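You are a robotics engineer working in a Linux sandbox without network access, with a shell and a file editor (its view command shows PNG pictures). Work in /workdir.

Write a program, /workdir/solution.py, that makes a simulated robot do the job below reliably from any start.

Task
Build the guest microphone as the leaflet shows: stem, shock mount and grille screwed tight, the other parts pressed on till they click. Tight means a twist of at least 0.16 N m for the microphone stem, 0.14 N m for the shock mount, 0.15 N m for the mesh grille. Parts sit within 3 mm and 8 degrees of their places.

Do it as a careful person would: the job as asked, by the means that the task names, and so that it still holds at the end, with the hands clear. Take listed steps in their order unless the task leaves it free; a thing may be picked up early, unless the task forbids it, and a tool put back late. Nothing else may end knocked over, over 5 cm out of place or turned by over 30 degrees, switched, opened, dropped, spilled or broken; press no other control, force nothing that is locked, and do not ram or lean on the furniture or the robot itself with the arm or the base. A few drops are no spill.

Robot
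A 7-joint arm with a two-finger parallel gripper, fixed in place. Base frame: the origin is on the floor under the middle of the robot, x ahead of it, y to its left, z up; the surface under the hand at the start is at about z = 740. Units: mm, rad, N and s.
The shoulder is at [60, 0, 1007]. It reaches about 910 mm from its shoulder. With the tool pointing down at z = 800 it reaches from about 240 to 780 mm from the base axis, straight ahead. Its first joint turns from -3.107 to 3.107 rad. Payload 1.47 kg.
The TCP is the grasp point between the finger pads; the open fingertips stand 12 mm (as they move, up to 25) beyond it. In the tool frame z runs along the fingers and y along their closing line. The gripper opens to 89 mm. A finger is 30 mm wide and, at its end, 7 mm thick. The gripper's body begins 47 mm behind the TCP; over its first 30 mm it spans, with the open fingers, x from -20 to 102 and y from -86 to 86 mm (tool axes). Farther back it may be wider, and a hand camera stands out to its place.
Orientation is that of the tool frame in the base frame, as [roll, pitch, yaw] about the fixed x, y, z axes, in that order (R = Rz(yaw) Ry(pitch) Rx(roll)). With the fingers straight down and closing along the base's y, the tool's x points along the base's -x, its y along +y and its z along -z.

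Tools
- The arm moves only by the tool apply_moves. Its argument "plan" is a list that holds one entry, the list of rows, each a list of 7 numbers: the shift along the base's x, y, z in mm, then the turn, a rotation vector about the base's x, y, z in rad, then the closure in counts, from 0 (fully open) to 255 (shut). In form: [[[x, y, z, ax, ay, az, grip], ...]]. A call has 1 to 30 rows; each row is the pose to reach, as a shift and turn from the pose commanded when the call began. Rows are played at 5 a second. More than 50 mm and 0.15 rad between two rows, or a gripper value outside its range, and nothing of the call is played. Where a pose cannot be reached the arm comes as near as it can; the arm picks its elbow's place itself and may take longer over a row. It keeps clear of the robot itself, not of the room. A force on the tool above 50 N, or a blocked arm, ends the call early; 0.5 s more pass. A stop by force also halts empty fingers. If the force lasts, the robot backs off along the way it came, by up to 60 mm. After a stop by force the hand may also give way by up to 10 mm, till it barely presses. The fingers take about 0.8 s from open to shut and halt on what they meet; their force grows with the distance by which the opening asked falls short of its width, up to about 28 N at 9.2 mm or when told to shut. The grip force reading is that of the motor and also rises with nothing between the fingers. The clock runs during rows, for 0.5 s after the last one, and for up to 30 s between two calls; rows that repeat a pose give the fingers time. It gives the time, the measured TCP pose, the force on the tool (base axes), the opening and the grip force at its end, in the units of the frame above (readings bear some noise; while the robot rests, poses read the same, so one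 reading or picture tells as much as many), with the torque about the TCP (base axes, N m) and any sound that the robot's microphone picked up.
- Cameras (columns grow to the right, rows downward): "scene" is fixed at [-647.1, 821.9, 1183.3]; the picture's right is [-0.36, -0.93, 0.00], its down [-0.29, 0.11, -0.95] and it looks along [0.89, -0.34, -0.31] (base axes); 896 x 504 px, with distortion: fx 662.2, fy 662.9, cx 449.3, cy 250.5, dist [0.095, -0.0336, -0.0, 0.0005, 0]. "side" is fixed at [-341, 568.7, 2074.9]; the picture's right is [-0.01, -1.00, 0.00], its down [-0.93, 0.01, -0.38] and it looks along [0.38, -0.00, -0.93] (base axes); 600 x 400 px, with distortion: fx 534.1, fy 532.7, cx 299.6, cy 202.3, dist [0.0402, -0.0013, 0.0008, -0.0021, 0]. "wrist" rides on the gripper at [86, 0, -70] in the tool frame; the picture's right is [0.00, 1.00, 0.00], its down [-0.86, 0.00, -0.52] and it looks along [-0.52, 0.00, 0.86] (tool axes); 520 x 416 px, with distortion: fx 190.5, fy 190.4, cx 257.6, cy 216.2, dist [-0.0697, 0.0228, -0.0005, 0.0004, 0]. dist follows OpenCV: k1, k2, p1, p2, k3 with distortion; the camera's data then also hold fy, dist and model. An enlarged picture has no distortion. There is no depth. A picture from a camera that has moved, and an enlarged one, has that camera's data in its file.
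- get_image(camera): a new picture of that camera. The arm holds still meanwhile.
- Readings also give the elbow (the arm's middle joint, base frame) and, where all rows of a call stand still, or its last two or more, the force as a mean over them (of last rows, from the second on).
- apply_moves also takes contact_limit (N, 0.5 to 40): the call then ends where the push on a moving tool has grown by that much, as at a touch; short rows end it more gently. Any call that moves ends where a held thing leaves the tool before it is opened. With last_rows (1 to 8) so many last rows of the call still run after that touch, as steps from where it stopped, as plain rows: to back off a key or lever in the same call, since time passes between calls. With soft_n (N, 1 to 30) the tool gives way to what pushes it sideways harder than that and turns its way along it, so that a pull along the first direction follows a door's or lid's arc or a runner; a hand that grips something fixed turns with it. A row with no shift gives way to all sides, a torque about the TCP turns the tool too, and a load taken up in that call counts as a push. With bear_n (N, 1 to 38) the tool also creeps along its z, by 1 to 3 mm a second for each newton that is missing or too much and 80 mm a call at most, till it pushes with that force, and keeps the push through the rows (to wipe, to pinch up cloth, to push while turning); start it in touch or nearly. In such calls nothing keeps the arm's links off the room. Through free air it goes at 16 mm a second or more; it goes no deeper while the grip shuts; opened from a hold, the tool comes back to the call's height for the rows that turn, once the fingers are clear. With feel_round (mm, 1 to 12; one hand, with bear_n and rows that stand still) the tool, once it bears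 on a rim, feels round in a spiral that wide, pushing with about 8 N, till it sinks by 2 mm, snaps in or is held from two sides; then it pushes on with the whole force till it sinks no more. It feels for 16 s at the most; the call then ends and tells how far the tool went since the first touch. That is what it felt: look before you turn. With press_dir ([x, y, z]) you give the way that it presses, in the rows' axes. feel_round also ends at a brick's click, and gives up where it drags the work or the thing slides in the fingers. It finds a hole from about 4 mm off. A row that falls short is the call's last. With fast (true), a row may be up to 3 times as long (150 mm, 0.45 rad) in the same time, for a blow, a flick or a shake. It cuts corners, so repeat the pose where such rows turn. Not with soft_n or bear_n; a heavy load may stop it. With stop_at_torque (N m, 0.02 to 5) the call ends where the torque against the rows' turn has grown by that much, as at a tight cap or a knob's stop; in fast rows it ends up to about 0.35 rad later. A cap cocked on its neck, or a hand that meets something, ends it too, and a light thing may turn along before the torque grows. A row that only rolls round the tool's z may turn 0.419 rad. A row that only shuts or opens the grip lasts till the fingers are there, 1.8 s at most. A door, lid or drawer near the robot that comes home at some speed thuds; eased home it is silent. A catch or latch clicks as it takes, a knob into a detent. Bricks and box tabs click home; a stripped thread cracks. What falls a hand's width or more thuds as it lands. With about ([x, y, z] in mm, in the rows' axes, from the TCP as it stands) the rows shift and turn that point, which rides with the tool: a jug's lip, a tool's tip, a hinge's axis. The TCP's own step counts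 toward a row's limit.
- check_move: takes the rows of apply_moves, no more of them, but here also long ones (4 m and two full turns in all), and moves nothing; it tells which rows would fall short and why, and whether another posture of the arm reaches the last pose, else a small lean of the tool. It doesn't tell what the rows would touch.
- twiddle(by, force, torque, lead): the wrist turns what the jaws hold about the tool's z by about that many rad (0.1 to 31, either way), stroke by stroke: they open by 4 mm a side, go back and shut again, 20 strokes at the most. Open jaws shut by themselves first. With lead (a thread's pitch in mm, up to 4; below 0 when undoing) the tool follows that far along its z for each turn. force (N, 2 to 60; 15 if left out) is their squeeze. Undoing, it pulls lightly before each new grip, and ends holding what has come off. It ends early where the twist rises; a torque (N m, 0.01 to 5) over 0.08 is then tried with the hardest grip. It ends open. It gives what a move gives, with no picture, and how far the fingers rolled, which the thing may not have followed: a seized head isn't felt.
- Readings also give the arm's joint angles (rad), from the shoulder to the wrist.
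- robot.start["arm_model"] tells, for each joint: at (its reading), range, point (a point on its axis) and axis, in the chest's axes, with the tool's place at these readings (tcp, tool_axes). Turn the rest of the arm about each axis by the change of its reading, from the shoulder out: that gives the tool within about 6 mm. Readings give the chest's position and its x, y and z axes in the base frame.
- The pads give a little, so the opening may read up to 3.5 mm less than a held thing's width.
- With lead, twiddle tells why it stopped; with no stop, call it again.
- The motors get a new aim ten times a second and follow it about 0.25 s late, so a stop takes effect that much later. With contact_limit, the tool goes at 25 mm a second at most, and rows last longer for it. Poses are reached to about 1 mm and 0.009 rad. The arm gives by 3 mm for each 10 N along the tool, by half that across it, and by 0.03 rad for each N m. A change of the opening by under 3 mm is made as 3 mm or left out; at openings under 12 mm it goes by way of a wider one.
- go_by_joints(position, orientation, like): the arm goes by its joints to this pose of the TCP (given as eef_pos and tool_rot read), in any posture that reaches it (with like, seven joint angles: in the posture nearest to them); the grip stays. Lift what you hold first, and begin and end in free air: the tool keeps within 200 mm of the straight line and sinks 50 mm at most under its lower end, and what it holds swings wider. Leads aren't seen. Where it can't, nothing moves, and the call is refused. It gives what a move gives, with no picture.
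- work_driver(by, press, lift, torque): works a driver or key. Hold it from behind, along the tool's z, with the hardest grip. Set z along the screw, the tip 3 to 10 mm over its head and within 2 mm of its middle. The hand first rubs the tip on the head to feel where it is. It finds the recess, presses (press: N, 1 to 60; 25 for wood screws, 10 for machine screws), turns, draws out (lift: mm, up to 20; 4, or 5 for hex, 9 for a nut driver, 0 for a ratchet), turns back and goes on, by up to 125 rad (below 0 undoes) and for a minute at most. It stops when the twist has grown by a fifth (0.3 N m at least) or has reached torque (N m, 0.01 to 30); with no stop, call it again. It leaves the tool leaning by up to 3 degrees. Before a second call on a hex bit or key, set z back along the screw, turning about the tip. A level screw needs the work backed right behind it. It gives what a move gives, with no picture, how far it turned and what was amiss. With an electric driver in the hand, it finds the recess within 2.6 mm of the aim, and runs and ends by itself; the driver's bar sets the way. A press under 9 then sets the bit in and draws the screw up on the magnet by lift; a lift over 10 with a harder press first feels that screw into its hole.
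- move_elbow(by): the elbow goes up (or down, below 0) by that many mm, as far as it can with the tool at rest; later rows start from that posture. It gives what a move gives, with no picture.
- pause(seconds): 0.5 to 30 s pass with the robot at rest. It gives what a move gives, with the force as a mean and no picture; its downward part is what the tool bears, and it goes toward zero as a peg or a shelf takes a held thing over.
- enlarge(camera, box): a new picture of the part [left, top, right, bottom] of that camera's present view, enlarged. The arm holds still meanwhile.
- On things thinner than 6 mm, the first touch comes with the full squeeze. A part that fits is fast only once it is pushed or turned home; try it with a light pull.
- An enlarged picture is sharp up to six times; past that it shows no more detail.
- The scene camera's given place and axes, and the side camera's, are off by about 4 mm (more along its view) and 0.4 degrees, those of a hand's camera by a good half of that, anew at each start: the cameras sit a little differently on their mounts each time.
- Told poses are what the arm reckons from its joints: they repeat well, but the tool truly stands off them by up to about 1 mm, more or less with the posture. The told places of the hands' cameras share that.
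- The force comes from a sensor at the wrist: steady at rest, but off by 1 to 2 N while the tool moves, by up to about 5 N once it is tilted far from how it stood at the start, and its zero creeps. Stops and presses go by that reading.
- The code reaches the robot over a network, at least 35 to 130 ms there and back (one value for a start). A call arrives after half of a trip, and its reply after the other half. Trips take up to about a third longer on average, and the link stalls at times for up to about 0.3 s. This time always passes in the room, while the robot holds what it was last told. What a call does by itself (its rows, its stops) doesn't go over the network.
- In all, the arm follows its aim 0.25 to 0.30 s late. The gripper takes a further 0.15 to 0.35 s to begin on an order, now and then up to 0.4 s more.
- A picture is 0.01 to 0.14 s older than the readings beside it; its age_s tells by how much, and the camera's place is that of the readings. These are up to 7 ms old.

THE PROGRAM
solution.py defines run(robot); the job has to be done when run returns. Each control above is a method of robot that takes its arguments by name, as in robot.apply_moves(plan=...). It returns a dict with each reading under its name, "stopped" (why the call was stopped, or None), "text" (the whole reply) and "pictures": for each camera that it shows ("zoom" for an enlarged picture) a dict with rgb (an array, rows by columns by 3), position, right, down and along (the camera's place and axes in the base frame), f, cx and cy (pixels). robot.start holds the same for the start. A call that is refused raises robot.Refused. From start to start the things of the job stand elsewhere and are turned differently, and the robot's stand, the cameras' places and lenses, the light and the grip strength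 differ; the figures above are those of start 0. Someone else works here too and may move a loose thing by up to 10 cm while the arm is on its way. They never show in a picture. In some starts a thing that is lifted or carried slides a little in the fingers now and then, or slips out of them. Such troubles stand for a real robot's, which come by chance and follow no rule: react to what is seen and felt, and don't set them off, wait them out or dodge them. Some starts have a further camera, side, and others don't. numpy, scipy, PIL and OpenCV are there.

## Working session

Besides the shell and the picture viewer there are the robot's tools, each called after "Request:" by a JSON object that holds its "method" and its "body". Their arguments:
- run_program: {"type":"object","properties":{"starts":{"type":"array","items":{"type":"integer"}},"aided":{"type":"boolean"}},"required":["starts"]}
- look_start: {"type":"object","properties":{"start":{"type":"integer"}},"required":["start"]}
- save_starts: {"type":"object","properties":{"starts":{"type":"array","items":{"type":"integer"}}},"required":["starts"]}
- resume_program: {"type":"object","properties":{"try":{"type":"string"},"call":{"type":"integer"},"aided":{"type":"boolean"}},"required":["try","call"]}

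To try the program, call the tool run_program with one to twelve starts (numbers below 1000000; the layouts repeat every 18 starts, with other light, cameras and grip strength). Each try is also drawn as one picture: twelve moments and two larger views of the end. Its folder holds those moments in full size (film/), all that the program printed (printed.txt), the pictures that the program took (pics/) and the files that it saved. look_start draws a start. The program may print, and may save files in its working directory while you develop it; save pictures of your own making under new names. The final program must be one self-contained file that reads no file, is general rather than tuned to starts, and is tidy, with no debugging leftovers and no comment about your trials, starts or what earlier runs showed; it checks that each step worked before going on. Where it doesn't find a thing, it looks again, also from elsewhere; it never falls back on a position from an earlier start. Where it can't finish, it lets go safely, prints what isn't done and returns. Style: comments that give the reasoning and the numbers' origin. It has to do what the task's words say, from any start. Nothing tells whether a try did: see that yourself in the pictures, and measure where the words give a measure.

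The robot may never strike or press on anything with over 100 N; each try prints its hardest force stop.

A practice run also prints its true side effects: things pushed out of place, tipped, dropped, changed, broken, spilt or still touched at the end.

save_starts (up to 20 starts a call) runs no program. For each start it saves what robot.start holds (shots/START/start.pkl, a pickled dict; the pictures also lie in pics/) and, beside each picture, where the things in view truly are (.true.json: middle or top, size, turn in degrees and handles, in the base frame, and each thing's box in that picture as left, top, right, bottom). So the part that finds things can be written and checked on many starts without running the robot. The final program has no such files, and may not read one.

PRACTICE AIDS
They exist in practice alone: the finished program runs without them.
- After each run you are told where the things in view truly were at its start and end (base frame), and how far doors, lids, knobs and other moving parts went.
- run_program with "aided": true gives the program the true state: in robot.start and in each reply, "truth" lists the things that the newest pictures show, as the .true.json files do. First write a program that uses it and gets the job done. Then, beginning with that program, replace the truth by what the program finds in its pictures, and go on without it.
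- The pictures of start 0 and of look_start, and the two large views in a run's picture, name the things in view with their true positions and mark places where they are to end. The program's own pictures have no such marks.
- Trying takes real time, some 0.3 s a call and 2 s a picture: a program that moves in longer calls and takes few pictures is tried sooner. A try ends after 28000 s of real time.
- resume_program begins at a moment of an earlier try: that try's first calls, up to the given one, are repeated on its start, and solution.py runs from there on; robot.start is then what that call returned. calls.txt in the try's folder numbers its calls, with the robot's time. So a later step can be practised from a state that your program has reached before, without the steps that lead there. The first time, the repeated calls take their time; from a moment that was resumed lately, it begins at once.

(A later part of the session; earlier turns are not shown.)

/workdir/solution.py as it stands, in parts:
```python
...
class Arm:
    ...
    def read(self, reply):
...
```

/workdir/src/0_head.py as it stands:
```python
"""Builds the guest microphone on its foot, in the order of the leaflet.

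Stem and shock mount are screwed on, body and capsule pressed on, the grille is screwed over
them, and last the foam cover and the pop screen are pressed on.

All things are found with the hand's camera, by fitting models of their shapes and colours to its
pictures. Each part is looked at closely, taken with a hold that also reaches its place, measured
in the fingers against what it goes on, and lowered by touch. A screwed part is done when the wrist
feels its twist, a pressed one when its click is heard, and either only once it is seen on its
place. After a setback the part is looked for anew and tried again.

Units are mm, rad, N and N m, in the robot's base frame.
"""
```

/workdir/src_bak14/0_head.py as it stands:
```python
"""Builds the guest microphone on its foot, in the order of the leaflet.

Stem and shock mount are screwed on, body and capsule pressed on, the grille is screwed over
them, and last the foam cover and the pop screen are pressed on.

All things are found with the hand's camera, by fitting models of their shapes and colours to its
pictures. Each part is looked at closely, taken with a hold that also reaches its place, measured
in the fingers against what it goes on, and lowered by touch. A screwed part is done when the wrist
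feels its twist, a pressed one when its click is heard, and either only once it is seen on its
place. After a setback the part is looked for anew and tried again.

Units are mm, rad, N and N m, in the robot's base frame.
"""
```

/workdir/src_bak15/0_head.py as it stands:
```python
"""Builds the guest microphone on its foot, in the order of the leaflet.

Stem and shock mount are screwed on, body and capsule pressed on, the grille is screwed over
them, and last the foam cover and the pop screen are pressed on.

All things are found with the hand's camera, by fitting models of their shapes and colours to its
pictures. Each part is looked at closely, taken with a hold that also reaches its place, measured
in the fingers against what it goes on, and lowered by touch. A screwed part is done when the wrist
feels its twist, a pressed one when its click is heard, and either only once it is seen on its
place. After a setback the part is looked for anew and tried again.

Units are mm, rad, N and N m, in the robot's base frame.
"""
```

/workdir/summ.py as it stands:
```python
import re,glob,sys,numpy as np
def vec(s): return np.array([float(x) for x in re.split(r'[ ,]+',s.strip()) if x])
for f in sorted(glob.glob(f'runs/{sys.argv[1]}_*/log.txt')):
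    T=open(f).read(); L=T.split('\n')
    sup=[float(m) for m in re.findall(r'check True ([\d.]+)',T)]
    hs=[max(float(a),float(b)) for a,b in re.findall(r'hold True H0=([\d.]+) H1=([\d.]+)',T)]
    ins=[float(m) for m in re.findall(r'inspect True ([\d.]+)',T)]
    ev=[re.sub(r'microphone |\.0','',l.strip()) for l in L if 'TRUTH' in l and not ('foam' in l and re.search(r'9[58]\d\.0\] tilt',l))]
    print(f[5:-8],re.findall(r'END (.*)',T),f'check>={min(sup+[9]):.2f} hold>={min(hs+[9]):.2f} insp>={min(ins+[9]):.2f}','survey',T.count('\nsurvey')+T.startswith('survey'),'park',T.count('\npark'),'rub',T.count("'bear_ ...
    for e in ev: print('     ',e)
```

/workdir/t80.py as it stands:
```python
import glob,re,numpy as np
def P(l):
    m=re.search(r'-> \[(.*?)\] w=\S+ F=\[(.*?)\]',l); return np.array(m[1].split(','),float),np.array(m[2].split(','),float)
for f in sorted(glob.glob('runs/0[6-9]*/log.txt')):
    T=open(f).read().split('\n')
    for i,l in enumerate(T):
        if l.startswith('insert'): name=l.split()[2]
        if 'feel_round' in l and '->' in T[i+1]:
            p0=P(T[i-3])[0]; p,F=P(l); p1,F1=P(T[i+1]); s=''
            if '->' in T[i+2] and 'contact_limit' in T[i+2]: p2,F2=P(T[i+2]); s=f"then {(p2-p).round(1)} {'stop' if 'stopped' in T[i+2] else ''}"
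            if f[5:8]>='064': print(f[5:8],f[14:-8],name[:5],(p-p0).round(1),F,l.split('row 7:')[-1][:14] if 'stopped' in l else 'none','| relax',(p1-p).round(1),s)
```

```bash
cd /workdir; python t80.py | grep '^093'; sed -n '/^insert microphone stem/,/^advance shock/p' runs/093_start180/log.txt | sed 's/q=\[[^]]*\]//; s/n=[0-9]* \[[^]]*\]//' | cut -c1-175 | head -42
```

```text
093 175 stem [-0.5 -1.2 -7.7] [14.1 -6.5  7.8] none | relax [-0.3  0.1  0. ] then [-0.3  0.1  0. ] 
093 181 body [  0.1  -0.8 -10.1] [6.4 0.9 5. ] none | relax [ 0.2 -0.1  0.2] then [ 0.2 -0.1  0.2] 
insert microphone stem cpu=42
  #55 t=116.2   -> [165.5, 587.5, 867.5] w=30.1 F=[0.2, -0.1, -0.4] Mz=-0.01   
  #56 t=119.3   -> [204.4, 554.0, 847.1] w=30.1 F=[0.2, -0.1, -1.1] Mz=-0.01   
  hold True H0=0.62 H1=0.62 pic 57 moved [-3.68 -0.91  1.6  -0.03 -0.12 -0.07] microphone stem c=[186.9 553.  849.6] tilt=0.3 err=[-0.1 -1.  -2.4] true tilt=0 tool err [-2.2 -
  check True 0.67 pic 59 microphone foot c=[167.9 561.8 763. ] tilt=0.0 err=[ 1.9 -0.2  0. ] true tilt=0 yaw=-44.5/-45.0
  check True 0.74 pic 57 microphone foot c=[167.9 561.9 763. ] tilt=0.0 err=[ 1.9 -0.1  0. ] true tilt=0 yaw=-44.5/-45.0
  #60 t=122.0  {'contact_limit': 6} -> [206.3, 543.0, 820.3] w=30.1 F=[0.7, 0.3, -0.9] Mz=0.03   
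  hold True H0=0.64 H1=0.68 pic 61 moved [ 0.42  0.08  0.31 -0.01 -0.16 -0.02] microphone stem c=[188.3 542.  823.2] tilt=0.3 err=[ 0.3 -1.  -2.8] true tilt=1 tool err [-2.7 -
  check False 0.00 pic 61 microphone foot c=[167.9 561.9 763. ] tilt=0.0 err=[ 1.9 -0.1  0. ] true tilt=0 yaw=-44.5/-45.0
  #63 t=123.8  {'contact_limit': 6} -> [205.2, 543.8, 810.1] w=30.1 F=[0.6, 0.1, -0.9] Mz=0.02   
  #64 t=125.1   -> [206.3, 543.2, 810.6] w=30.1 F=[0.5, 0.0, -0.9] Mz=0.0   
  #65 t=127.1  {'contact_limit': 3.5} -> [206.1, 543.1, 804.3] w=30.1 F=[0.7, -0.2, 1.1] Mz=0.0   stopped in row 7: the force on the tool changed by as much as was asked; the 
  #66 t=129.1  {'bear_n': 4, 'soft_n': 1} -> [206.1, 543.2, 804.3] w=30.1 F=[0.5, -0.6, 3.6] Mz=0.0   
  #67 t=131.7  {'contact_limit': 2.0} -> [206.0, 542.9, 805.9] w=30.1 F=[0.5, 0.2, -0.7] Mz=0.01   
  #68 t=132.7  {'contact_limit': 3.5} -> [205.9, 543.1, 804.5] w=30.1 F=[0.4, 0.2, -0.8] Mz=0.02   
  #69 t=141.2  {'bear_n': 8, 'feel_round': 4} -> [200.7, 541.7, 798.9] w=30.1 F=[1.1, 0.1, 1.0] Mz=-0.01   stopped in row 7: it sank and bears again, or is held from two sides
  inserted over_seat=3.1
screw microphone stem cpu=44
  TRUTH microphone stem [178.0, 541.0, 805.0] -> [186.0, 542.0, 803.0] tilt 0 at #70
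  #70 t=142.5   -> [200.6, 541.7, 798.9] w=40.3 F=[0.7, -0.1, 0.6] Mz=-0.01   
  #71 t=143.9   -> [264.8, 541.9, 826.3] w=40.3 F=[0.5, -0.2, 0.5] Mz=-0.03   
  #72 t=144.7   -> [264.8, 541.6, 826.7] w=40.3 F=[0.8, -0.1, 0.5] Mz=-0.02   
  #74 t=149.6   -> [182.3, 541.2, 865.6] w=40.3 F=[-0.2, -0.1, 0.0] Mz=0.0   
  check False 0.25 pic 75 microphone stem c=[182.7 540.6 802.1] tilt=1.4 err=[-3.3 -1.4 -0.9] true tilt=0
SETBACK in screw: it is not to be seen on its place
SETBACK in advance: it is not to be seen on its place
back_off  cpu=44
  #76 t=151.0   -> [182.3, 541.1, 865.8] w=52.4 F=[-0.2, -0.2, -0.1] Mz=0.0   
  #77 t=153.4  {'contact_limit': 10} -> [181.9, 541.2, 911.1] w=52.4 F=[-0.3, -0.2, -0.3] Mz=0.0   
advance microphone stem cpu=44
survey  cpu=44
  #79 t=158.7   -> [-21.4, 612.0, 1060.5] w=52.4 F=[-0.2, 0.2, -0.4] Mz=-0.01   
  #83 t=160.9   -> [99.0, 491.6, 1059.2] w=52.4 F=[-0.3, 0.1, -0.3] Mz=-0.01   
  #87 t=163.2   -> [98.6, 492.1, 1060.2] w=52.4 F=[0.4, 0.2, -0.6] Mz=0.02   
  #91 t=165.6   -> [219.6, 372.7, 1059.9] w=52.4 F=[0.3, 0.3, -0.4] Mz=-0.01   
  spot 1.12 1.15 microphone foot c=[167.9 561.9 763. ] tilt=0.0 err=[ 1.9 -0.1  0. ] true tilt=0 yaw=-44.5/-45.0
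  spot 1.04 1.04 pop screen c=[  4.5 739.4 858.1] tilt=0.3 err=[0.5 0.4 1.1] true tilt=0 yaw=135.4/-45.0
  spot 1.22 1.13 foam cover c=[270.8 308.7 775.5] tilt=1.8 err=[2.8 0.7 0.5] true tilt=0
  spot 0.94 0.95 microphone body c=[ 66.1 468.6 766.6] tilt=90.3 err=[-0.9 -0.4 -0.4] true tilt=90
  spot 1.02 1.03 microphone capsule c=[236.4 404.2 756.9] tilt=3.7 err=[ 3.4  0.2 -0.1] true tilt=0
  spot 0.86 0.93 shock mount c=[-53.6 522.  762.9] tilt=5.3 err=[ 1.4 -0.  -2.1] true tilt=13
  spot 0.94 0.95 mesh grille c=[379.2 410.8 770.9] tilt=0.2 err=[2.2 1.8 1.9] true tilt=0
```

```bash
cd /workdir && diff -r src src_bak15; python summ.py 093 | cut -c1-200 | head -40
```

```text
diff -r src/c_arm.py src_bak15/c_arm.py
181,182c181,182
<         """Presses down with a force for so many rows; tells whether a stop ended that."""
<         return self.play(np.zeros((rows, 6)), bear_n=force, press_dir=[0, 0, -1], **options)
---
>         """Presses down with a force for so many rows."""
>         self.play(np.zeros((rows, 6)), bear_n=force, press_dir=[0, 0, -1], **options)
diff -r src/f_job.py src_bak15/f_job.py
21,24d20
<     if part.shape is CAPSULE_SHAPE:  # if it lies against the foot, only its ends are free
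<         crosswise = turned(EX, np.pi / 2) @ turned(UP, np.pi / 2) @ pose(-part.shape.centre)
<         for reach, aside in product((7, 3, -2), (-7, 7, -11, 11, 0)):
<             yield pose((aside, 0, tip_reach(22) - reach)) @ crosswise, 22
105,107c101,105
<     def grip_plans(self, part):
<         """Ways to take the part: the handiest holds that can put it on, then those that can set it
<         down better. A hold that has twice come to nothing is passed over."""
---
>     def approach(self, part):
>         """Opens the hand and brings it before the part, with the handiest hold that can put the
>         part on, or else with one that can set it down better. A hold that has twice come to
>         nothing is passed over. Gives the grip's pose, the hold and its width."""
>         arm = self.arm
114,127c112,116
<                 yield paths, hold, width, gap
< 
<     def next_to_take(self, part):
<         """The part or, if the hand has no room for it, the nearest loose one, to be set aside."""
<         if any(self.grip_plans(part)):
<             return part
<         loose = self.room.parts[len(self.room.built) + 1:-1]
<         apart = {other: length(other.centre - part.centre) for other in loose
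<                  if other.pose is not None}
<         for other in sorted(apart, key=apart.get):
<             if apart[other] < 130 and any(self.grip_plans(other)):  # farther, it is no hindrance
<                 self.eyes.locate(other)
<                 return other
<         raise Setback("the hand has no room to take it")
---
>                 arm.set_opening(width + 2 * gap)
>                 path = arm.go_to_first(paths)
>                 if path is not None:
>                     return path[3], hold, width
>         raise Setback("the hand can't get at it")
131,140d119
<     def approach(self, part):
<         """Opens the hand and brings it before the part. Gives the grip's pose, the hold and its
<         width."""
<         for paths, hold, width, gap in self.grip_plans(part):
<             self.arm.set_opening(width + 2 * gap)
<             path = self.arm.go_to_first(paths)
<             if path is not None:
<                 return path[3], hold, width
<         raise Setback("the hand can't get at it")
< 
278,281c257
<             if not arm.bear(force, 7, **manner):  # a spiral that ends by itself ends its push too
<                 deepest = arm.tool[2, 3]
<                 arm.relax(force)  # which may lift a part that was still sinking
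<                 arm.feel(shifted(arm.tool, UP * (deepest - arm.tool[2, 3])), pace=1.5)
---
>             arm.bear(force, 7, **manner)
282a259
>             arm.relax(force)
283a261
>                 arm.feel(shifted(arm.tool, UP * (height - self.above(tool))), pace=1.5)
427c405
<                 self.pick(self.next_to_take(part))
---
>                 self.pick(part)
429,431c407,408
<             if (arm.held is not part or self.tries >= 2
<                     or not len(self.seat_paths(part, arm.hold, arm.held_width, 0))):
<                 self.park(arm.held)
---
>             if self.tries >= 2 or not len(self.seat_paths(part, arm.hold, arm.held_width, 0)):
>                 self.park(part)
093_start175 ['calls=469 real=714 cpu=80'] check>=0.37 hold>=0.54 insp>=1.05 survey 1 park 0 rub 3 spiral 2 cramped 0 false 10 thud 0 slants ['65', '0', '78', '0', '10', '0', '20']
093_start177 ['calls=416 real=632 cpu=74'] check>=0.43 hold>=0.58 insp>=1.04 survey 1 park 0 rub 1 spiral 0 cramped 0 false 8 thud 0 slants ['78', '0', '78', '0', '0', '0', '0']
093_start178 ['calls=439 real=630 cpu=80'] check>=0.00 hold>=0.48 insp>=0.83 survey 1 park 0 rub 0 spiral 0 cramped 0 false 12 thud 0 slants ['65', '0', '90', '90', '0', '0', '0', '10']
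      TRUTH body [458, 404, 767] -> [433, 422, 767] tilt 90 at #198
093_start179 ['calls=582 real=825 cpu=134'] check>=0.34 hold>=0.58 insp>=0.91 survey 3 park 0 rub 1 spiral 1 cramped 0 false 12 thud 0 slants ['65', '65', '20', '65', '0', '0', '78', '0', '20']
      TRUTH mesh grille [433, 393, 769] -> [365, 458, 769] tilt 0 at #275
      TRUTH mesh grille [468, 507, 762] -> [458, 538, 762] tilt 90 at #372
      TRUTH foam cover [291, 506, 996] -> [290, 505, 979] tilt 5 at #508
093_start180 ['calls=460 real=688 cpu=92'] check>=0.40 hold>=0.54 insp>=0.94 survey 2 park 0 rub 2 spiral 1 cramped 0 false 9 thud 0 slants ['65', '0', '65', '0', '0', '0', '30']
      TRUTH stem [178, 541, 805] -> [186, 542, 803] tilt 0 at #70
093_start181 ['calls=434 real=652 cpu=85'] check>=0.45 hold>=0.62 insp>=0.96 survey 1 park 0 rub 1 spiral 1 cramped 0 false 7 thud 0 slants ['65', '30', '65', '0', '0', '0', '20']
093_start182 ['calls=433 real=650 cpu=79'] check>=0.40 hold>=0.59 insp>=0.90 survey 1 park 0 rub 0 spiral 0 cramped 0 false 8 thud 0 slants ['65', '0', '65', '0', '0', '0', '30']
```

```bash
cd /workdir && cat mk.sh && ./mk.sh final && wc -l solution.py && md5sum solution.py && awk 'length>100' solution.py | head && rm -rf src_bak16 && cp -r src src_bak16 && cp solution.py final_bak16.py && python -c "import ast;ast.parse(open('solution.py').read())" && grep -n -i -E "harness|open\(|pickle|truth|debug|trial|start [0-9]" solution.py | head -20
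```

```text
#!/bin/bash
# mk.sh dev|final
cd /workdir
if [ "$1" = final ]; then cat src/0_head.py src/[a-z]_*.py > solution.py; else cat src/[a-z]_*.py harness.py > solution.py; fi
python -m py_compile solution.py
1985 solution.py
7aac4953d994f3be1e653ea7432e3d76  solution.py
1137:            trial = Thing(self.thing.name, self.shape, pose=guess)
1138:            support = fit_edges(trial, self.views, self.thing.shake, others).support
1139:            doubt = 0.1 * (tilt_of(trial.pose) > 2.4)  # parts are seldom left on their heads
1140:            merit = self.colour(trial.pose[None])[0] + support - doubt
1141:            results.append((merit, trial.pose))
1338:            trial = Thing(foot.name, foot.shape, pose=foot.pose @ turned(UP, flip))
1340:            fit = fit_edges(trial, views, 5 * LEVEL_SPREAD, others, (8, 6, 4, 3, 2, 2, 1.3, 1.3),
1342:            supports = [fit_edges(copy(trial), [view], LEVEL_SPREAD, others, (1.3,)).support
1344:            results.append((supports, trial.pose, fit.correction))
1385:        trials = [Thing(part.name, part.shape, pose=guess)
1387:        supports = [fit_edges(trial, views, part.shake, others).support for trial in trials]
1388:        return trials[np.argmax(supports)].pose if max(supports) > 1.4 * LEAST_SUPPORT else None
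1438:        trial = copy(thing)
1440:        fit = fit_edges(trial, [view], spread, others)
1442:            thing.pose = trial.pose
1464:            trial = Thing(part.name, part.shape, pose=start @ squashed)
1465:            fit, found = fit_edges(trial, views, spread), trial.pose @ inv(squashed)
```

Request:
{"method": "run_program", "body": {"starts": [348,349,350,351,352,353,354]}}

```text
start 348: the program ran to its end; ended at 801 s after 474 calls; force stops 0; side effects: none; picture: runs/094_start348/film.png
truly, at the start (base frame, mm): microphone stem middle [29.0, 629.0, 759.0], turned 0.0 degrees; shock mount middle [-70.0, 603.0, 768.0], turned 49.0 degrees; microphone body middle [79.0, 493.0, 767.0], turned 46.0 degrees; microphone capsule middle [173.0, 413.0, 757.0], turned 169.0 degrees; mesh grille middle [432.0, 387.0, 769.0], turned -43.0 degrees; foam cover middle [329.0, 250.0, 775.0], turned 24.0 degrees; pop screen middle [39.0, 704.0, 857.0], turned -45.0 degrees; green work board middle [173.0, 499.0, 751.0], turned -45.0 degrees; microphone foot middle [202.0, 527.0, 763.0], turned -45.0 degrees
truly, at the end (base frame, mm): microphone stem middle [222.0, 506.0, 799.0], turned 0.0 degrees; shock mount middle [222.0, 506.0, 846.0], turned 29.0 degrees; microphone body middle [222.0, 506.0, 890.0], turned -16.0 degrees; microphone capsule middle [222.0, 506.0, 940.0], turned 160.0 degrees; mesh grille middle [222.0, 506.0, 945.0], turned -16.0 degrees; foam cover middle [222.0, 506.0, 954.0], turned 37.0 degrees; pop screen middle [169.0, 560.0, 876.0], turned -45.0 degrees; microphone foot middle [202.0, 526.0, 763.0], turned -46.0 degrees; green work board middle [174.0, 498.0, 751.0], turned -45.0 degrees; guest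 microphone leaflet middle [416.0, 730.0, 873.0], turned -55.0 degrees
shock mount: it is no longer where it was
The microphone is built.

start 349: the program ran to its end; ended at 681 s after 441 calls; force stops 0; side effects: none; picture: runs/094_start349/film.png
truly, at the start (base frame, mm): microphone stem middle [54.0, 640.0, 759.0], turned -18.0 degrees; shock mount middle [138.0, 675.0, 768.0], turned -45.0 degrees; microphone body middle [126.0, 432.0, 767.0], turned -24.0 degrees; microphone capsule middle [322.0, 463.0, 757.0], turned 2.0 degrees; mesh grille middle [446.0, 374.0, 769.0], turned 105.0 degrees; foam cover middle [303.0, 350.0, 775.0], turned -60.0 degrees; pop screen middle [74.0, 739.0, 857.0], turned -45.0 degrees; microphone foot middle [237.0, 562.0, 763.0], turned -45.0 degrees; purple t-shirt middle [689.0, 390.0, 784.0], its own corners (two of the hem, then the upper outer ends) [[617.0, 450.0, 743.0], [709.0, 395.0, 742.0], [541.0, 355.0, 752.0], [682.0, 480.0, 741.0]], the middle of its top edge [744.0, 289.0, 745.0], 12% lying open
truly, at the end (base frame, mm): microphone stem middle [257.0, 542.0, 799.0], turned 176.0 degrees; shock mount middle [257.0, 542.0, 846.0], turned -46.0 degrees; microphone body middle [257.0, 542.0, 890.0], turned -67.0 degrees; microphone capsule middle [257.0, 542.0, 940.0], turned 31.0 degrees; mesh grille middle [257.0, 542.0, 945.0], turned 144.0 degrees; foam cover middle [257.0, 542.0, 954.0], turned -66.0 degrees; pop screen middle [203.0, 596.0, 876.0], turned -46.0 degrees; microphone foot middle [237.0, 562.0, 763.0], turned -46.0 degrees; green work board middle [209.0, 534.0, 751.0], turned -45.0 degrees; guest microphone leaflet middle [416.0, 772.0, 873.0], turned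 -51.0 degrees
foam cover: the pads no longer feel it
The microphone is built.

start 350: the program ran to its end; ended at 679 s after 439 calls; force stops 0; side effects: none; picture: runs/094_start350/film.png
truly, at the start (base frame, mm): microphone stem middle [115.0, 496.0, 759.0], turned -102.0 degrees; shock mount middle [185.0, 664.0, 768.0], turned 77.0 degrees; microphone body middle [231.0, 288.0, 767.0], turned 93.0 degrees; microphone capsule middle [194.0, 329.0, 757.0], turned -86.0 degrees; mesh grille middle [425.0, 409.0, 769.0], turned -110.0 degrees; foam cover middle [334.0, 217.0, 775.0], turned 41.0 degrees; pop screen middle [74.0, 668.0, 857.0], turned -45.0 degrees; microphone foot middle [237.0, 491.0, 763.0], turned -45.0 degrees; green work board middle [209.0, 463.0, 751.0], turned -45.0 degrees; guest microphone leaflet middle [467.0, 710.0, 873.0], turned -32.0 degrees; purple t-shirt middle [689.0, 319.0, 784.0], its own corners (two of the hem, then the upper outer ends) [[617.0, 379.0, 743.0], [709.0, 324.0, 742.0], [541.0, 285.0, 752.0], [682.0, 409.0, 741.0]], the middle of its top edge [744.0, 218.0, 745.0], 12% lying open
truly, at the end (base frame, mm): microphone stem middle [256.0, 472.0, 799.0], turned 20.0 degrees; shock mount middle [256.0, 472.0, 846.0], turned 80.0 degrees; microphone body middle [256.0, 472.0, 890.0], turned -54.0 degrees; microphone capsule middle [256.0, 472.0, 940.0], turned -78.0 degrees; mesh grille middle [256.0, 472.0, 945.0], turned -91.0 degrees; foam cover middle [256.0, 472.0, 954.0], turned 62.0 degrees; pop screen middle [203.0, 526.0, 876.0], turned -44.0 degrees; microphone foot middle [237.0, 492.0, 763.0], turned -45.0 degrees; green work board middle [208.0, 463.0, 751.0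], turned -45.0 degrees; guest microphone leaflet middle [467.0, 710.0, 873.0], turned -32.0 degrees
The microphone is built.

start 351: the program ran to its end; ended at 889 s after 528 calls; force stops 0; side effects: none; picture: runs/094_start351/film.png
truly, at the start (base frame, mm): microphone stem middle [163.0, 629.0, 759.0], turned 32.0 degrees; shock mount middle [229.0, 709.0, 766.0], turned 174.0 degrees; microphone body middle [324.0, 396.0, 767.0], turned 15.0 degrees; microphone capsule middle [232.0, 294.0, 751.0], turned -44.0 degrees; mesh grille middle [494.0, 392.0, 769.0], turned 177.0 degrees; foam cover middle [350.0, 223.0, 775.0], turned 102.0 degrees; pop screen middle [110.0, 704.0, 857.0], turned -45.0 degrees
truly, at the end (base frame, mm): microphone stem middle [292.0, 506.0, 799.0], turned -144.0 degrees; shock mount middle [292.0, 506.0, 846.0], turned 151.0 degrees; microphone body middle [292.0, 506.0, 890.0], turned -142.0 degrees; microphone capsule middle [292.0, 506.0, 940.0], turned -171.0 degrees; mesh grille middle [292.0, 506.0, 945.0], turned -146.0 degrees; foam cover middle [292.0, 506.0, 954.0], turned 113.0 degrees; pop screen middle [239.0, 560.0, 876.0], turned -46.0 degrees; microphone foot middle [272.0, 526.0, 763.0], turned -46.0 degrees; green work board middle [244.0, 498.0, 751.0], turned -45.0 degrees; guest microphone leaflet middle [517.0, 729.0, 873.0], turned -62.0 degrees
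shock mount: it slipped out of the fingers
foam cover: it is not to be seen on its place
foam cover: it did not click
The microphone is built.

start 352: the program ran to its end; ended at 726 s after 447 calls; force stops 0; side effects: none; picture: runs/094_start352/film.png
truly, at the start (base frame, mm): microphone stem middle [97.0, 563.0, 759.0], turned 114.0 degrees; shock mount middle [-9.0, 609.0, 768.0], turned -39.0 degrees; microphone body middle [392.0, 436.0, 767.0], turned -5.0 degrees; microphone capsule middle [123.0, 417.0, 757.0], turned 109.0 degrees; mesh grille middle [461.0, 264.0, 763.0], turned -180.0 degrees; foam cover middle [277.0, 229.0, 775.0], turned -56.0 degrees; pop screen middle [74.0, 668.0, 857.0], turned -45.0 degrees; green work board middle [209.0, 463.0, 751.0], turned -45.0 degrees; microphone foot middle [237.0, 491.0, 763.0], turned -45.0 degrees
truly, at the end (base frame, mm): microphone stem middle [257.0, 471.0, 799.0], turned -41.0 degrees; shock mount middle [257.0, 471.0, 846.0], turned -67.0 degrees; microphone body middle [257.0, 471.0, 890.0], turned -29.0 degrees; microphone capsule middle [257.0, 471.0, 940.0], turned 85.0 degrees; mesh grille middle [257.0, 471.0, 945.0], turned -152.0 degrees; foam cover middle [257.0, 471.0, 954.0], turned -51.0 degrees; pop screen middle [204.0, 525.0, 876.0], turned -45.0 degrees; microphone foot middle [238.0, 491.0, 763.0], turned -46.0 degrees; green work board middle [209.0, 463.0, 751.0], turned -45.0 degrees; guest microphone leaflet middle [383.0, 700.0, 873.0], turned -37.0 degrees
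The microphone is built.

start 353: the program ran to its end; ended at 616 s after 402 calls; force stops 0; side effects: none; picture: runs/094_start353/film.png
truly, at the start (base frame, mm): microphone stem middle [366.0, 98.0, 759.0], turned 115.0 degrees; shock mount middle [325.0, 308.0, 768.0], turned 18.0 degrees; microphone body middle [438.0, -56.0, 767.0], turned -46.0 degrees; microphone capsule middle [302.0, 102.0, 757.0], turned 140.0 degrees; mesh grille middle [528.0, -114.0, 769.0], turned -18.0 degrees; foam cover middle [400.0, -174.0, 775.0], turned 100.0 degrees; pop screen middle [475.0, 320.0, 857.0], turned -90.0 degrees; microphone foot middle [465.0, 80.0, 763.0], turned -90.0 degrees; green work board middle [425.0, 80.0, 751.0], turned -90.0 degrees; guest microphone leaflet middle [711.0, 100.0, 873.0], turned -79.0 degrees
truly, at the end (base frame, mm): microphone stem middle [464.0, 51.0, 799.0], turned -35.0 degrees; shock mount middle [464.0, 51.0, 846.0], turned -13.0 degrees; microphone body middle [464.0, 51.0, 890.0], turned 115.0 degrees; microphone capsule middle [464.0, 51.0, 940.0], turned 110.0 degrees; mesh grille middle [464.0, 51.0, 945.0], turned 1.0 degrees; foam cover middle [464.0, 51.0, 954.0], turned 128.0 degrees; pop screen middle [465.0, 127.0, 876.0], turned -91.0 degrees; microphone foot middle [464.0, 79.0, 763.0], turned -91.0 degrees; green work board middle [425.0, 80.0, 751.0], turned -90.0 degrees; guest microphone leaflet middle [711.0, 100.0, 873.0], turned -79.0 degrees
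The microphone is built.

start 354: the program ran to its end; ended at 713 s after 442 calls; force stops 0; side effects: none; picture: runs/094_start354/film.png
truly, at the start (base frame, mm): microphone stem middle [89.0, 588.0, 759.0], turned 74.0 degrees; shock mount middle [192.0, 658.0, 768.0], turned 91.0 degrees; microphone body middle [309.0, 368.0, 767.0], turned 144.0 degrees; microphone capsule middle [173.0, 440.0, 757.0], turned -60.0 degrees; mesh grille middle [450.0, 334.0, 769.0], turned 7.0 degrees; foam cover middle [354.0, 281.0, 775.0], turned -67.0 degrees; pop screen middle [110.0, 704.0, 857.0], turned -45.0 degrees; green work board middle [244.0, 499.0, 751.0], turned -45.0 degrees; microphone foot middle [272.0, 527.0, 763.0], turned -45.0 degrees
truly, at the end (base frame, mm): microphone stem middle [291.0, 506.0, 799.0], turned 173.0 degrees; shock mount middle [291.0, 506.0, 846.0], turned 96.0 degrees; microphone body middle [291.0, 506.0, 890.0], turned -40.0 degrees; microphone capsule middle [291.0, 506.0, 940.0], turned -69.0 degrees; mesh grille middle [291.0, 506.0, 945.0], turned 42.0 degrees; foam cover middle [291.0, 506.0, 954.0], turned -53.0 degrees; pop screen middle [238.0, 561.0, 876.0], turned -45.0 degrees; microphone foot middle [272.0, 527.0, 763.0], turned -46.0 degrees; green work board middle [244.0, 499.0, 751.0], turned -45.0 degrees; guest microphone leaflet middle [521.0, 726.0, 873.0], turned -47.0 degrees
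foam cover: it is not to be seen on its place
The microphone is built.
```

Request:
{"method": "run_program", "body": {"starts": [355,356,357,358,359,360,361]}}

```text
start 355: the program ran to its end; ended at 921 s after 606 calls; force stops 0; side effects: none; picture: runs/095_start355/film.png
truly, at the start (base frame, mm): microphone stem middle [78.0, 511.0, 759.0], turned 78.0 degrees; shock mount middle [125.0, 675.0, 768.0], turned -60.0 degrees; microphone body middle [305.0, 390.0, 767.0], turned -25.0 degrees; microphone capsule middle [303.0, 465.0, 757.0], turned -47.0 degrees; mesh grille middle [233.0, 235.0, 767.0], turned 120.0 degrees; foam cover middle [441.0, 424.0, 774.0], turned -128.0 degrees; pop screen middle [39.0, 704.0, 857.0], turned -45.0 degrees
truly, at the end (base frame, mm): microphone stem middle [222.0, 507.0, 799.0], turned 70.0 degrees; shock mount middle [222.0, 507.0, 846.0], turned -58.0 degrees; microphone body middle [222.0, 507.0, 890.0], turned -99.0 degrees; microphone capsule middle [222.0, 507.0, 940.0], turned -48.0 degrees; mesh grille middle [222.0, 507.0, 945.0], turned 91.0 degrees; foam cover middle [222.0, 507.0, 954.0], turned -97.0 degrees; pop screen middle [169.0, 560.0, 876.0], turned -45.0 degrees; microphone foot middle [203.0, 526.0, 763.0], turned -45.0 degrees; green work board middle [173.0, 499.0, 751.0], turned -45.0 degrees; guest microphone leaflet middle [380.0, 784.0, 873.0], turned -57.0 degrees
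microphone stem: it slipped out of the fingers
microphone body: it slipped out of the fingers
microphone capsule: the fingers closed to 0 mm instead of on it
mesh grille: it did not go on
mesh grille: it is not to be seen on its place
foam cover: it is not to be seen on its place
The microphone is built.

start 356: the program ran to its end; ended at 646 s after 409 calls; force stops 0; side effects: none; picture: runs/095_start356/film.png
truly, at the start (base frame, mm): microphone stem middle [319.0, 285.0, 759.0], turned -150.0 degrees; shock mount middle [303.0, 425.0, 768.0], turned -60.0 degrees; microphone body middle [244.0, 167.0, 767.0], turned 175.0 degrees; microphone capsule middle [297.0, 190.0, 757.0], turned 68.0 degrees; mesh grille middle [470.0, -30.0, 769.0], turned -16.0 degrees; foam cover middle [332.0, -50.0, 775.0], turned 32.0 degrees; pop screen middle [425.0, 470.0, 857.0], turned -90.0 degrees; microphone foot middle [415.0, 230.0, 763.0], turned -90.0 degrees; green work board middle [375.0, 230.0, 751.0], turned -90.0 degrees; guest microphone leaflet middle [723.0, 176.0, 873.0], turned -98.0 degrees
truly, at the end (base frame, mm): microphone stem middle [414.0, 202.0, 799.0], turned -55.0 degrees; shock mount middle [414.0, 202.0, 846.0], turned -84.0 degrees; microphone body middle [414.0, 202.0, 890.0], turned 166.0 degrees; microphone capsule middle [414.0, 202.0, 940.0], turned 61.0 degrees; mesh grille middle [414.0, 202.0, 945.0], turned 28.0 degrees; foam cover middle [414.0, 202.0, 954.0], turned 67.0 degrees; pop screen middle [414.0, 278.0, 876.0], turned -90.0 degrees; microphone foot middle [414.0, 230.0, 763.0], turned -90.0 degrees; green work board middle [375.0, 230.0, 751.0], turned -90.0 degrees; guest microphone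 leaflet middle [723.0, 176.0, 873.0], turned -98.0 degrees
The microphone is built.

start 357: the program ran to its end; ended at 666 s after 422 calls; force stops 0; side effects: none; picture: runs/095_start357/film.png
truly, at the start (base frame, mm): microphone stem middle [218.0, 381.0, 759.0], turned -97.0 degrees; shock mount middle [61.0, 447.0, 768.0], turned -86.0 degrees; microphone body middle [374.0, 328.0, 767.0], turned 42.0 degrees; microphone capsule middle [424.0, 426.0, 757.0], turned 152.0 degrees; mesh grille middle [320.0, 171.0, 769.0], turned 143.0 degrees; foam cover middle [469.0, 380.0, 775.0], turned -129.0 degrees; pop screen middle [110.0, 633.0, 857.0], turned -45.0 degrees; microphone foot middle [272.0, 456.0, 763.0], turned -45.0 degrees; green work board middle [244.0, 428.0, 751.0], turned -45.0 degrees
truly, at the end (base frame, mm): microphone stem middle [293.0, 435.0, 799.0], turned 174.0 degrees; shock mount middle [293.0, 435.0, 846.0], turned -118.0 degrees; microphone body middle [293.0, 435.0, 890.0], turned -22.0 degrees; microphone capsule middle [293.0, 435.0, 940.0], turned 162.0 degrees; mesh grille middle [293.0, 435.0, 945.0], turned -177.0 degrees; foam cover middle [293.0, 435.0, 954.0], turned -134.0 degrees; pop screen middle [239.0, 490.0, 876.0], turned -46.0 degrees; microphone foot middle [273.0, 455.0, 763.0], turned -46.0 degrees; green work board middle [244.0, 428.0, 751.0], turned -45.0 degrees; guest microphone leaflet middle [535.0, 573.0, 873.0], turned -52.0 degrees
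The microphone is built.

start 358: the program ran to its end; ended at 676 s after 419 calls; force stops 0; side effects: none; picture: runs/095_start358/film.png
truly, at the start (base frame, mm): microphone stem middle [155.0, 540.0, 759.0], turned -116.0 degrees; shock mount middle [124.0, 456.0, 768.0], turned -22.0 degrees; microphone body middle [458.0, 405.0, 767.0], turned -115.0 degrees; microphone capsule middle [209.0, 440.0, 757.0], turned -24.0 degrees; mesh grille middle [450.0, 321.0, 769.0], turned -118.0 degrees; foam cover middle [537.0, 270.0, 772.0], turned 37.0 degrees; pop screen middle [145.0, 668.0, 857.0], turned -45.0 degrees; microphone foot middle [308.0, 491.0, 763.0], turned -45.0 degrees; green work board middle [279.0, 463.0, 751.0], turned -45.0 degrees
truly, at the end (base frame, mm): microphone stem middle [328.0, 472.0, 799.0], turned 174.0 degrees; shock mount middle [328.0, 472.0, 846.0], turned -42.0 degrees; microphone body middle [328.0, 472.0, 890.0], turned -27.0 degrees; microphone capsule middle [328.0, 472.0, 940.0], turned -36.0 degrees; mesh grille middle [328.0, 472.0, 945.0], turned -81.0 degrees; foam cover middle [328.0, 472.0, 954.0], turned 75.0 degrees; pop screen middle [275.0, 527.0, 876.0], turned -45.0 degrees; microphone foot middle [309.0, 492.0, 763.0], turned -46.0 degrees; green work board middle [279.0, 464.0, 751.0], turned -45.0 degrees; guest microphone leaflet middle [556.0, 622.0, 873.0], turned -36.0 degrees
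foam cover: the pads no longer feel it
The microphone is built.

start 359: the program ran to its end; ended at 684 s after 427 calls; force stops 0; side effects: none; picture: runs/095_start359/film.png
truly, at the start (base frame, mm): microphone stem middle [70.0, 604.0, 759.0], turned -150.0 degrees; shock mount middle [221.0, 721.0, 766.0], turned -68.0 degrees; microphone body middle [176.0, 434.0, 767.0], turned 119.0 degrees; microphone capsule middle [404.0, 509.0, 757.0], turned 112.0 degrees; mesh grille middle [433.0, 392.0, 769.0], turned -39.0 degrees; foam cover middle [414.0, 203.0, 769.0], turned -58.0 degrees; pop screen middle [110.0, 704.0, 857.0], turned -45.0 degrees; green work board middle [244.0, 499.0, 751.0], turned -45.0 degrees; microphone foot middle [272.0, 527.0, 763.0], turned -45.0 degrees
truly, at the end (base frame, mm): microphone stem middle [293.0, 506.0, 799.0], turned -16.0 degrees; shock mount middle [293.0, 506.0, 846.0], turned -51.0 degrees; microphone body middle [293.0, 506.0, 890.0], turned -39.0 degrees; microphone capsule middle [293.0, 506.0, 940.0], turned 121.0 degrees; mesh grille middle [293.0, 506.0, 945.0], turned -15.0 degrees; foam cover middle [293.0, 506.0, 954.0], turned -20.0 degrees; pop screen middle [239.0, 560.0, 876.0], turned -44.0 degrees; microphone foot middle [273.0, 526.0, 763.0], turned -46.0 degrees; green work board middle [244.0, 498.0, 751.0], turned -45.0 degrees; guest microphone leaflet middle [534.0, 706.0, 873.0], turned -30.0 degrees
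foam cover: the pads no longer feel it
The microphone is built.

start 360: the program ran to its end; ended at 678 s after 426 calls; force stops 0; side effects: none; picture: runs/095_start360/film.png
truly, at the start (base frame, mm): microphone stem middle [41.0, 680.0, 759.0], turned -1.0 degrees; shock mount middle [-55.0, 522.0, 765.0], turned -155.0 degrees; microphone body middle [64.0, 468.0, 767.0], turned 21.0 degrees; microphone capsule middle [233.0, 404.0, 757.0], turned -137.0 degrees; mesh grille middle [377.0, 409.0, 769.0], turned -71.0 degrees; foam cover middle [268.0, 308.0, 775.0], turned 138.0 degrees; pop screen middle [4.0, 739.0, 857.0], turned -45.0 degrees
truly, at the end (base frame, mm): microphone stem middle [187.0, 541.0, 799.0], turned 10.0 degrees; shock mount middle [187.0, 541.0, 846.0], turned 166.0 degrees; microphone body middle [187.0, 541.0, 890.0], turned 1.0 degrees; microphone capsule middle [187.0, 541.0, 940.0], turned -137.0 degrees; mesh grille middle [187.0, 541.0, 945.0], turned -44.0 degrees; foam cover middle [187.0, 541.0, 954.0], turned 145.0 degrees; pop screen middle [133.0, 595.0, 876.0], turned -46.0 degrees; microphone foot middle [167.0, 561.0, 763.0], turned -46.0 degrees; green work board middle [138.0, 533.0, 751.0], turned -45.0 degrees; guest microphone leaflet middle [358.0, 812.0, 873.0], turned -50.0 degrees
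The microphone is built.

start 361: the program ran to its end; ended at 691 s after 428 calls; force stops 0; side effects: none; picture: runs/095_start361/film.png
truly, at the start (base frame, mm): microphone stem middle [95.0, 605.0, 759.0], turned -97.0 degrees; shock mount middle [216.0, 805.0, 762.0], turned -169.0 degrees; microphone body middle [225.0, 340.0, 767.0], turned -137.0 degrees; microphone capsule middle [293.0, 631.0, 757.0], turned -70.0 degrees; mesh grille middle [487.0, 320.0, 768.0], turned -61.0 degrees; foam cover middle [469.0, 476.0, 773.0], turned 163.0 degrees; pop screen middle [110.0, 704.0, 857.0], turned -45.0 degrees; green work board middle [244.0, 499.0, 751.0], turned -45.0 degrees; microphone foot middle [272.0, 527.0, 763.0], turned -45.0 degrees
truly, at the end (base frame, mm): microphone stem middle [292.0, 505.0, 799.0], turned -16.0 degrees; shock mount middle [292.0, 505.0, 846.0], turned -116.0 degrees; microphone body middle [292.0, 505.0, 890.0], turned -143.0 degrees; microphone capsule middle [292.0, 505.0, 940.0], turned -94.0 degrees; mesh grille middle [292.0, 505.0, 945.0], turned -20.0 degrees; foam cover middle [292.0, 505.0, 954.0], turned 175.0 degrees; pop screen middle [239.0, 560.0, 876.0], turned -46.0 degrees; microphone foot middle [272.0, 525.0, 763.0], turned -46.0 degrees; green work board middle [244.0, 498.0, 751.0], turned -45.0 degrees; guest microphone leaflet middle [535.0, 676.0, 873.0], turned -55.0 degrees
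The microphone is built.
```

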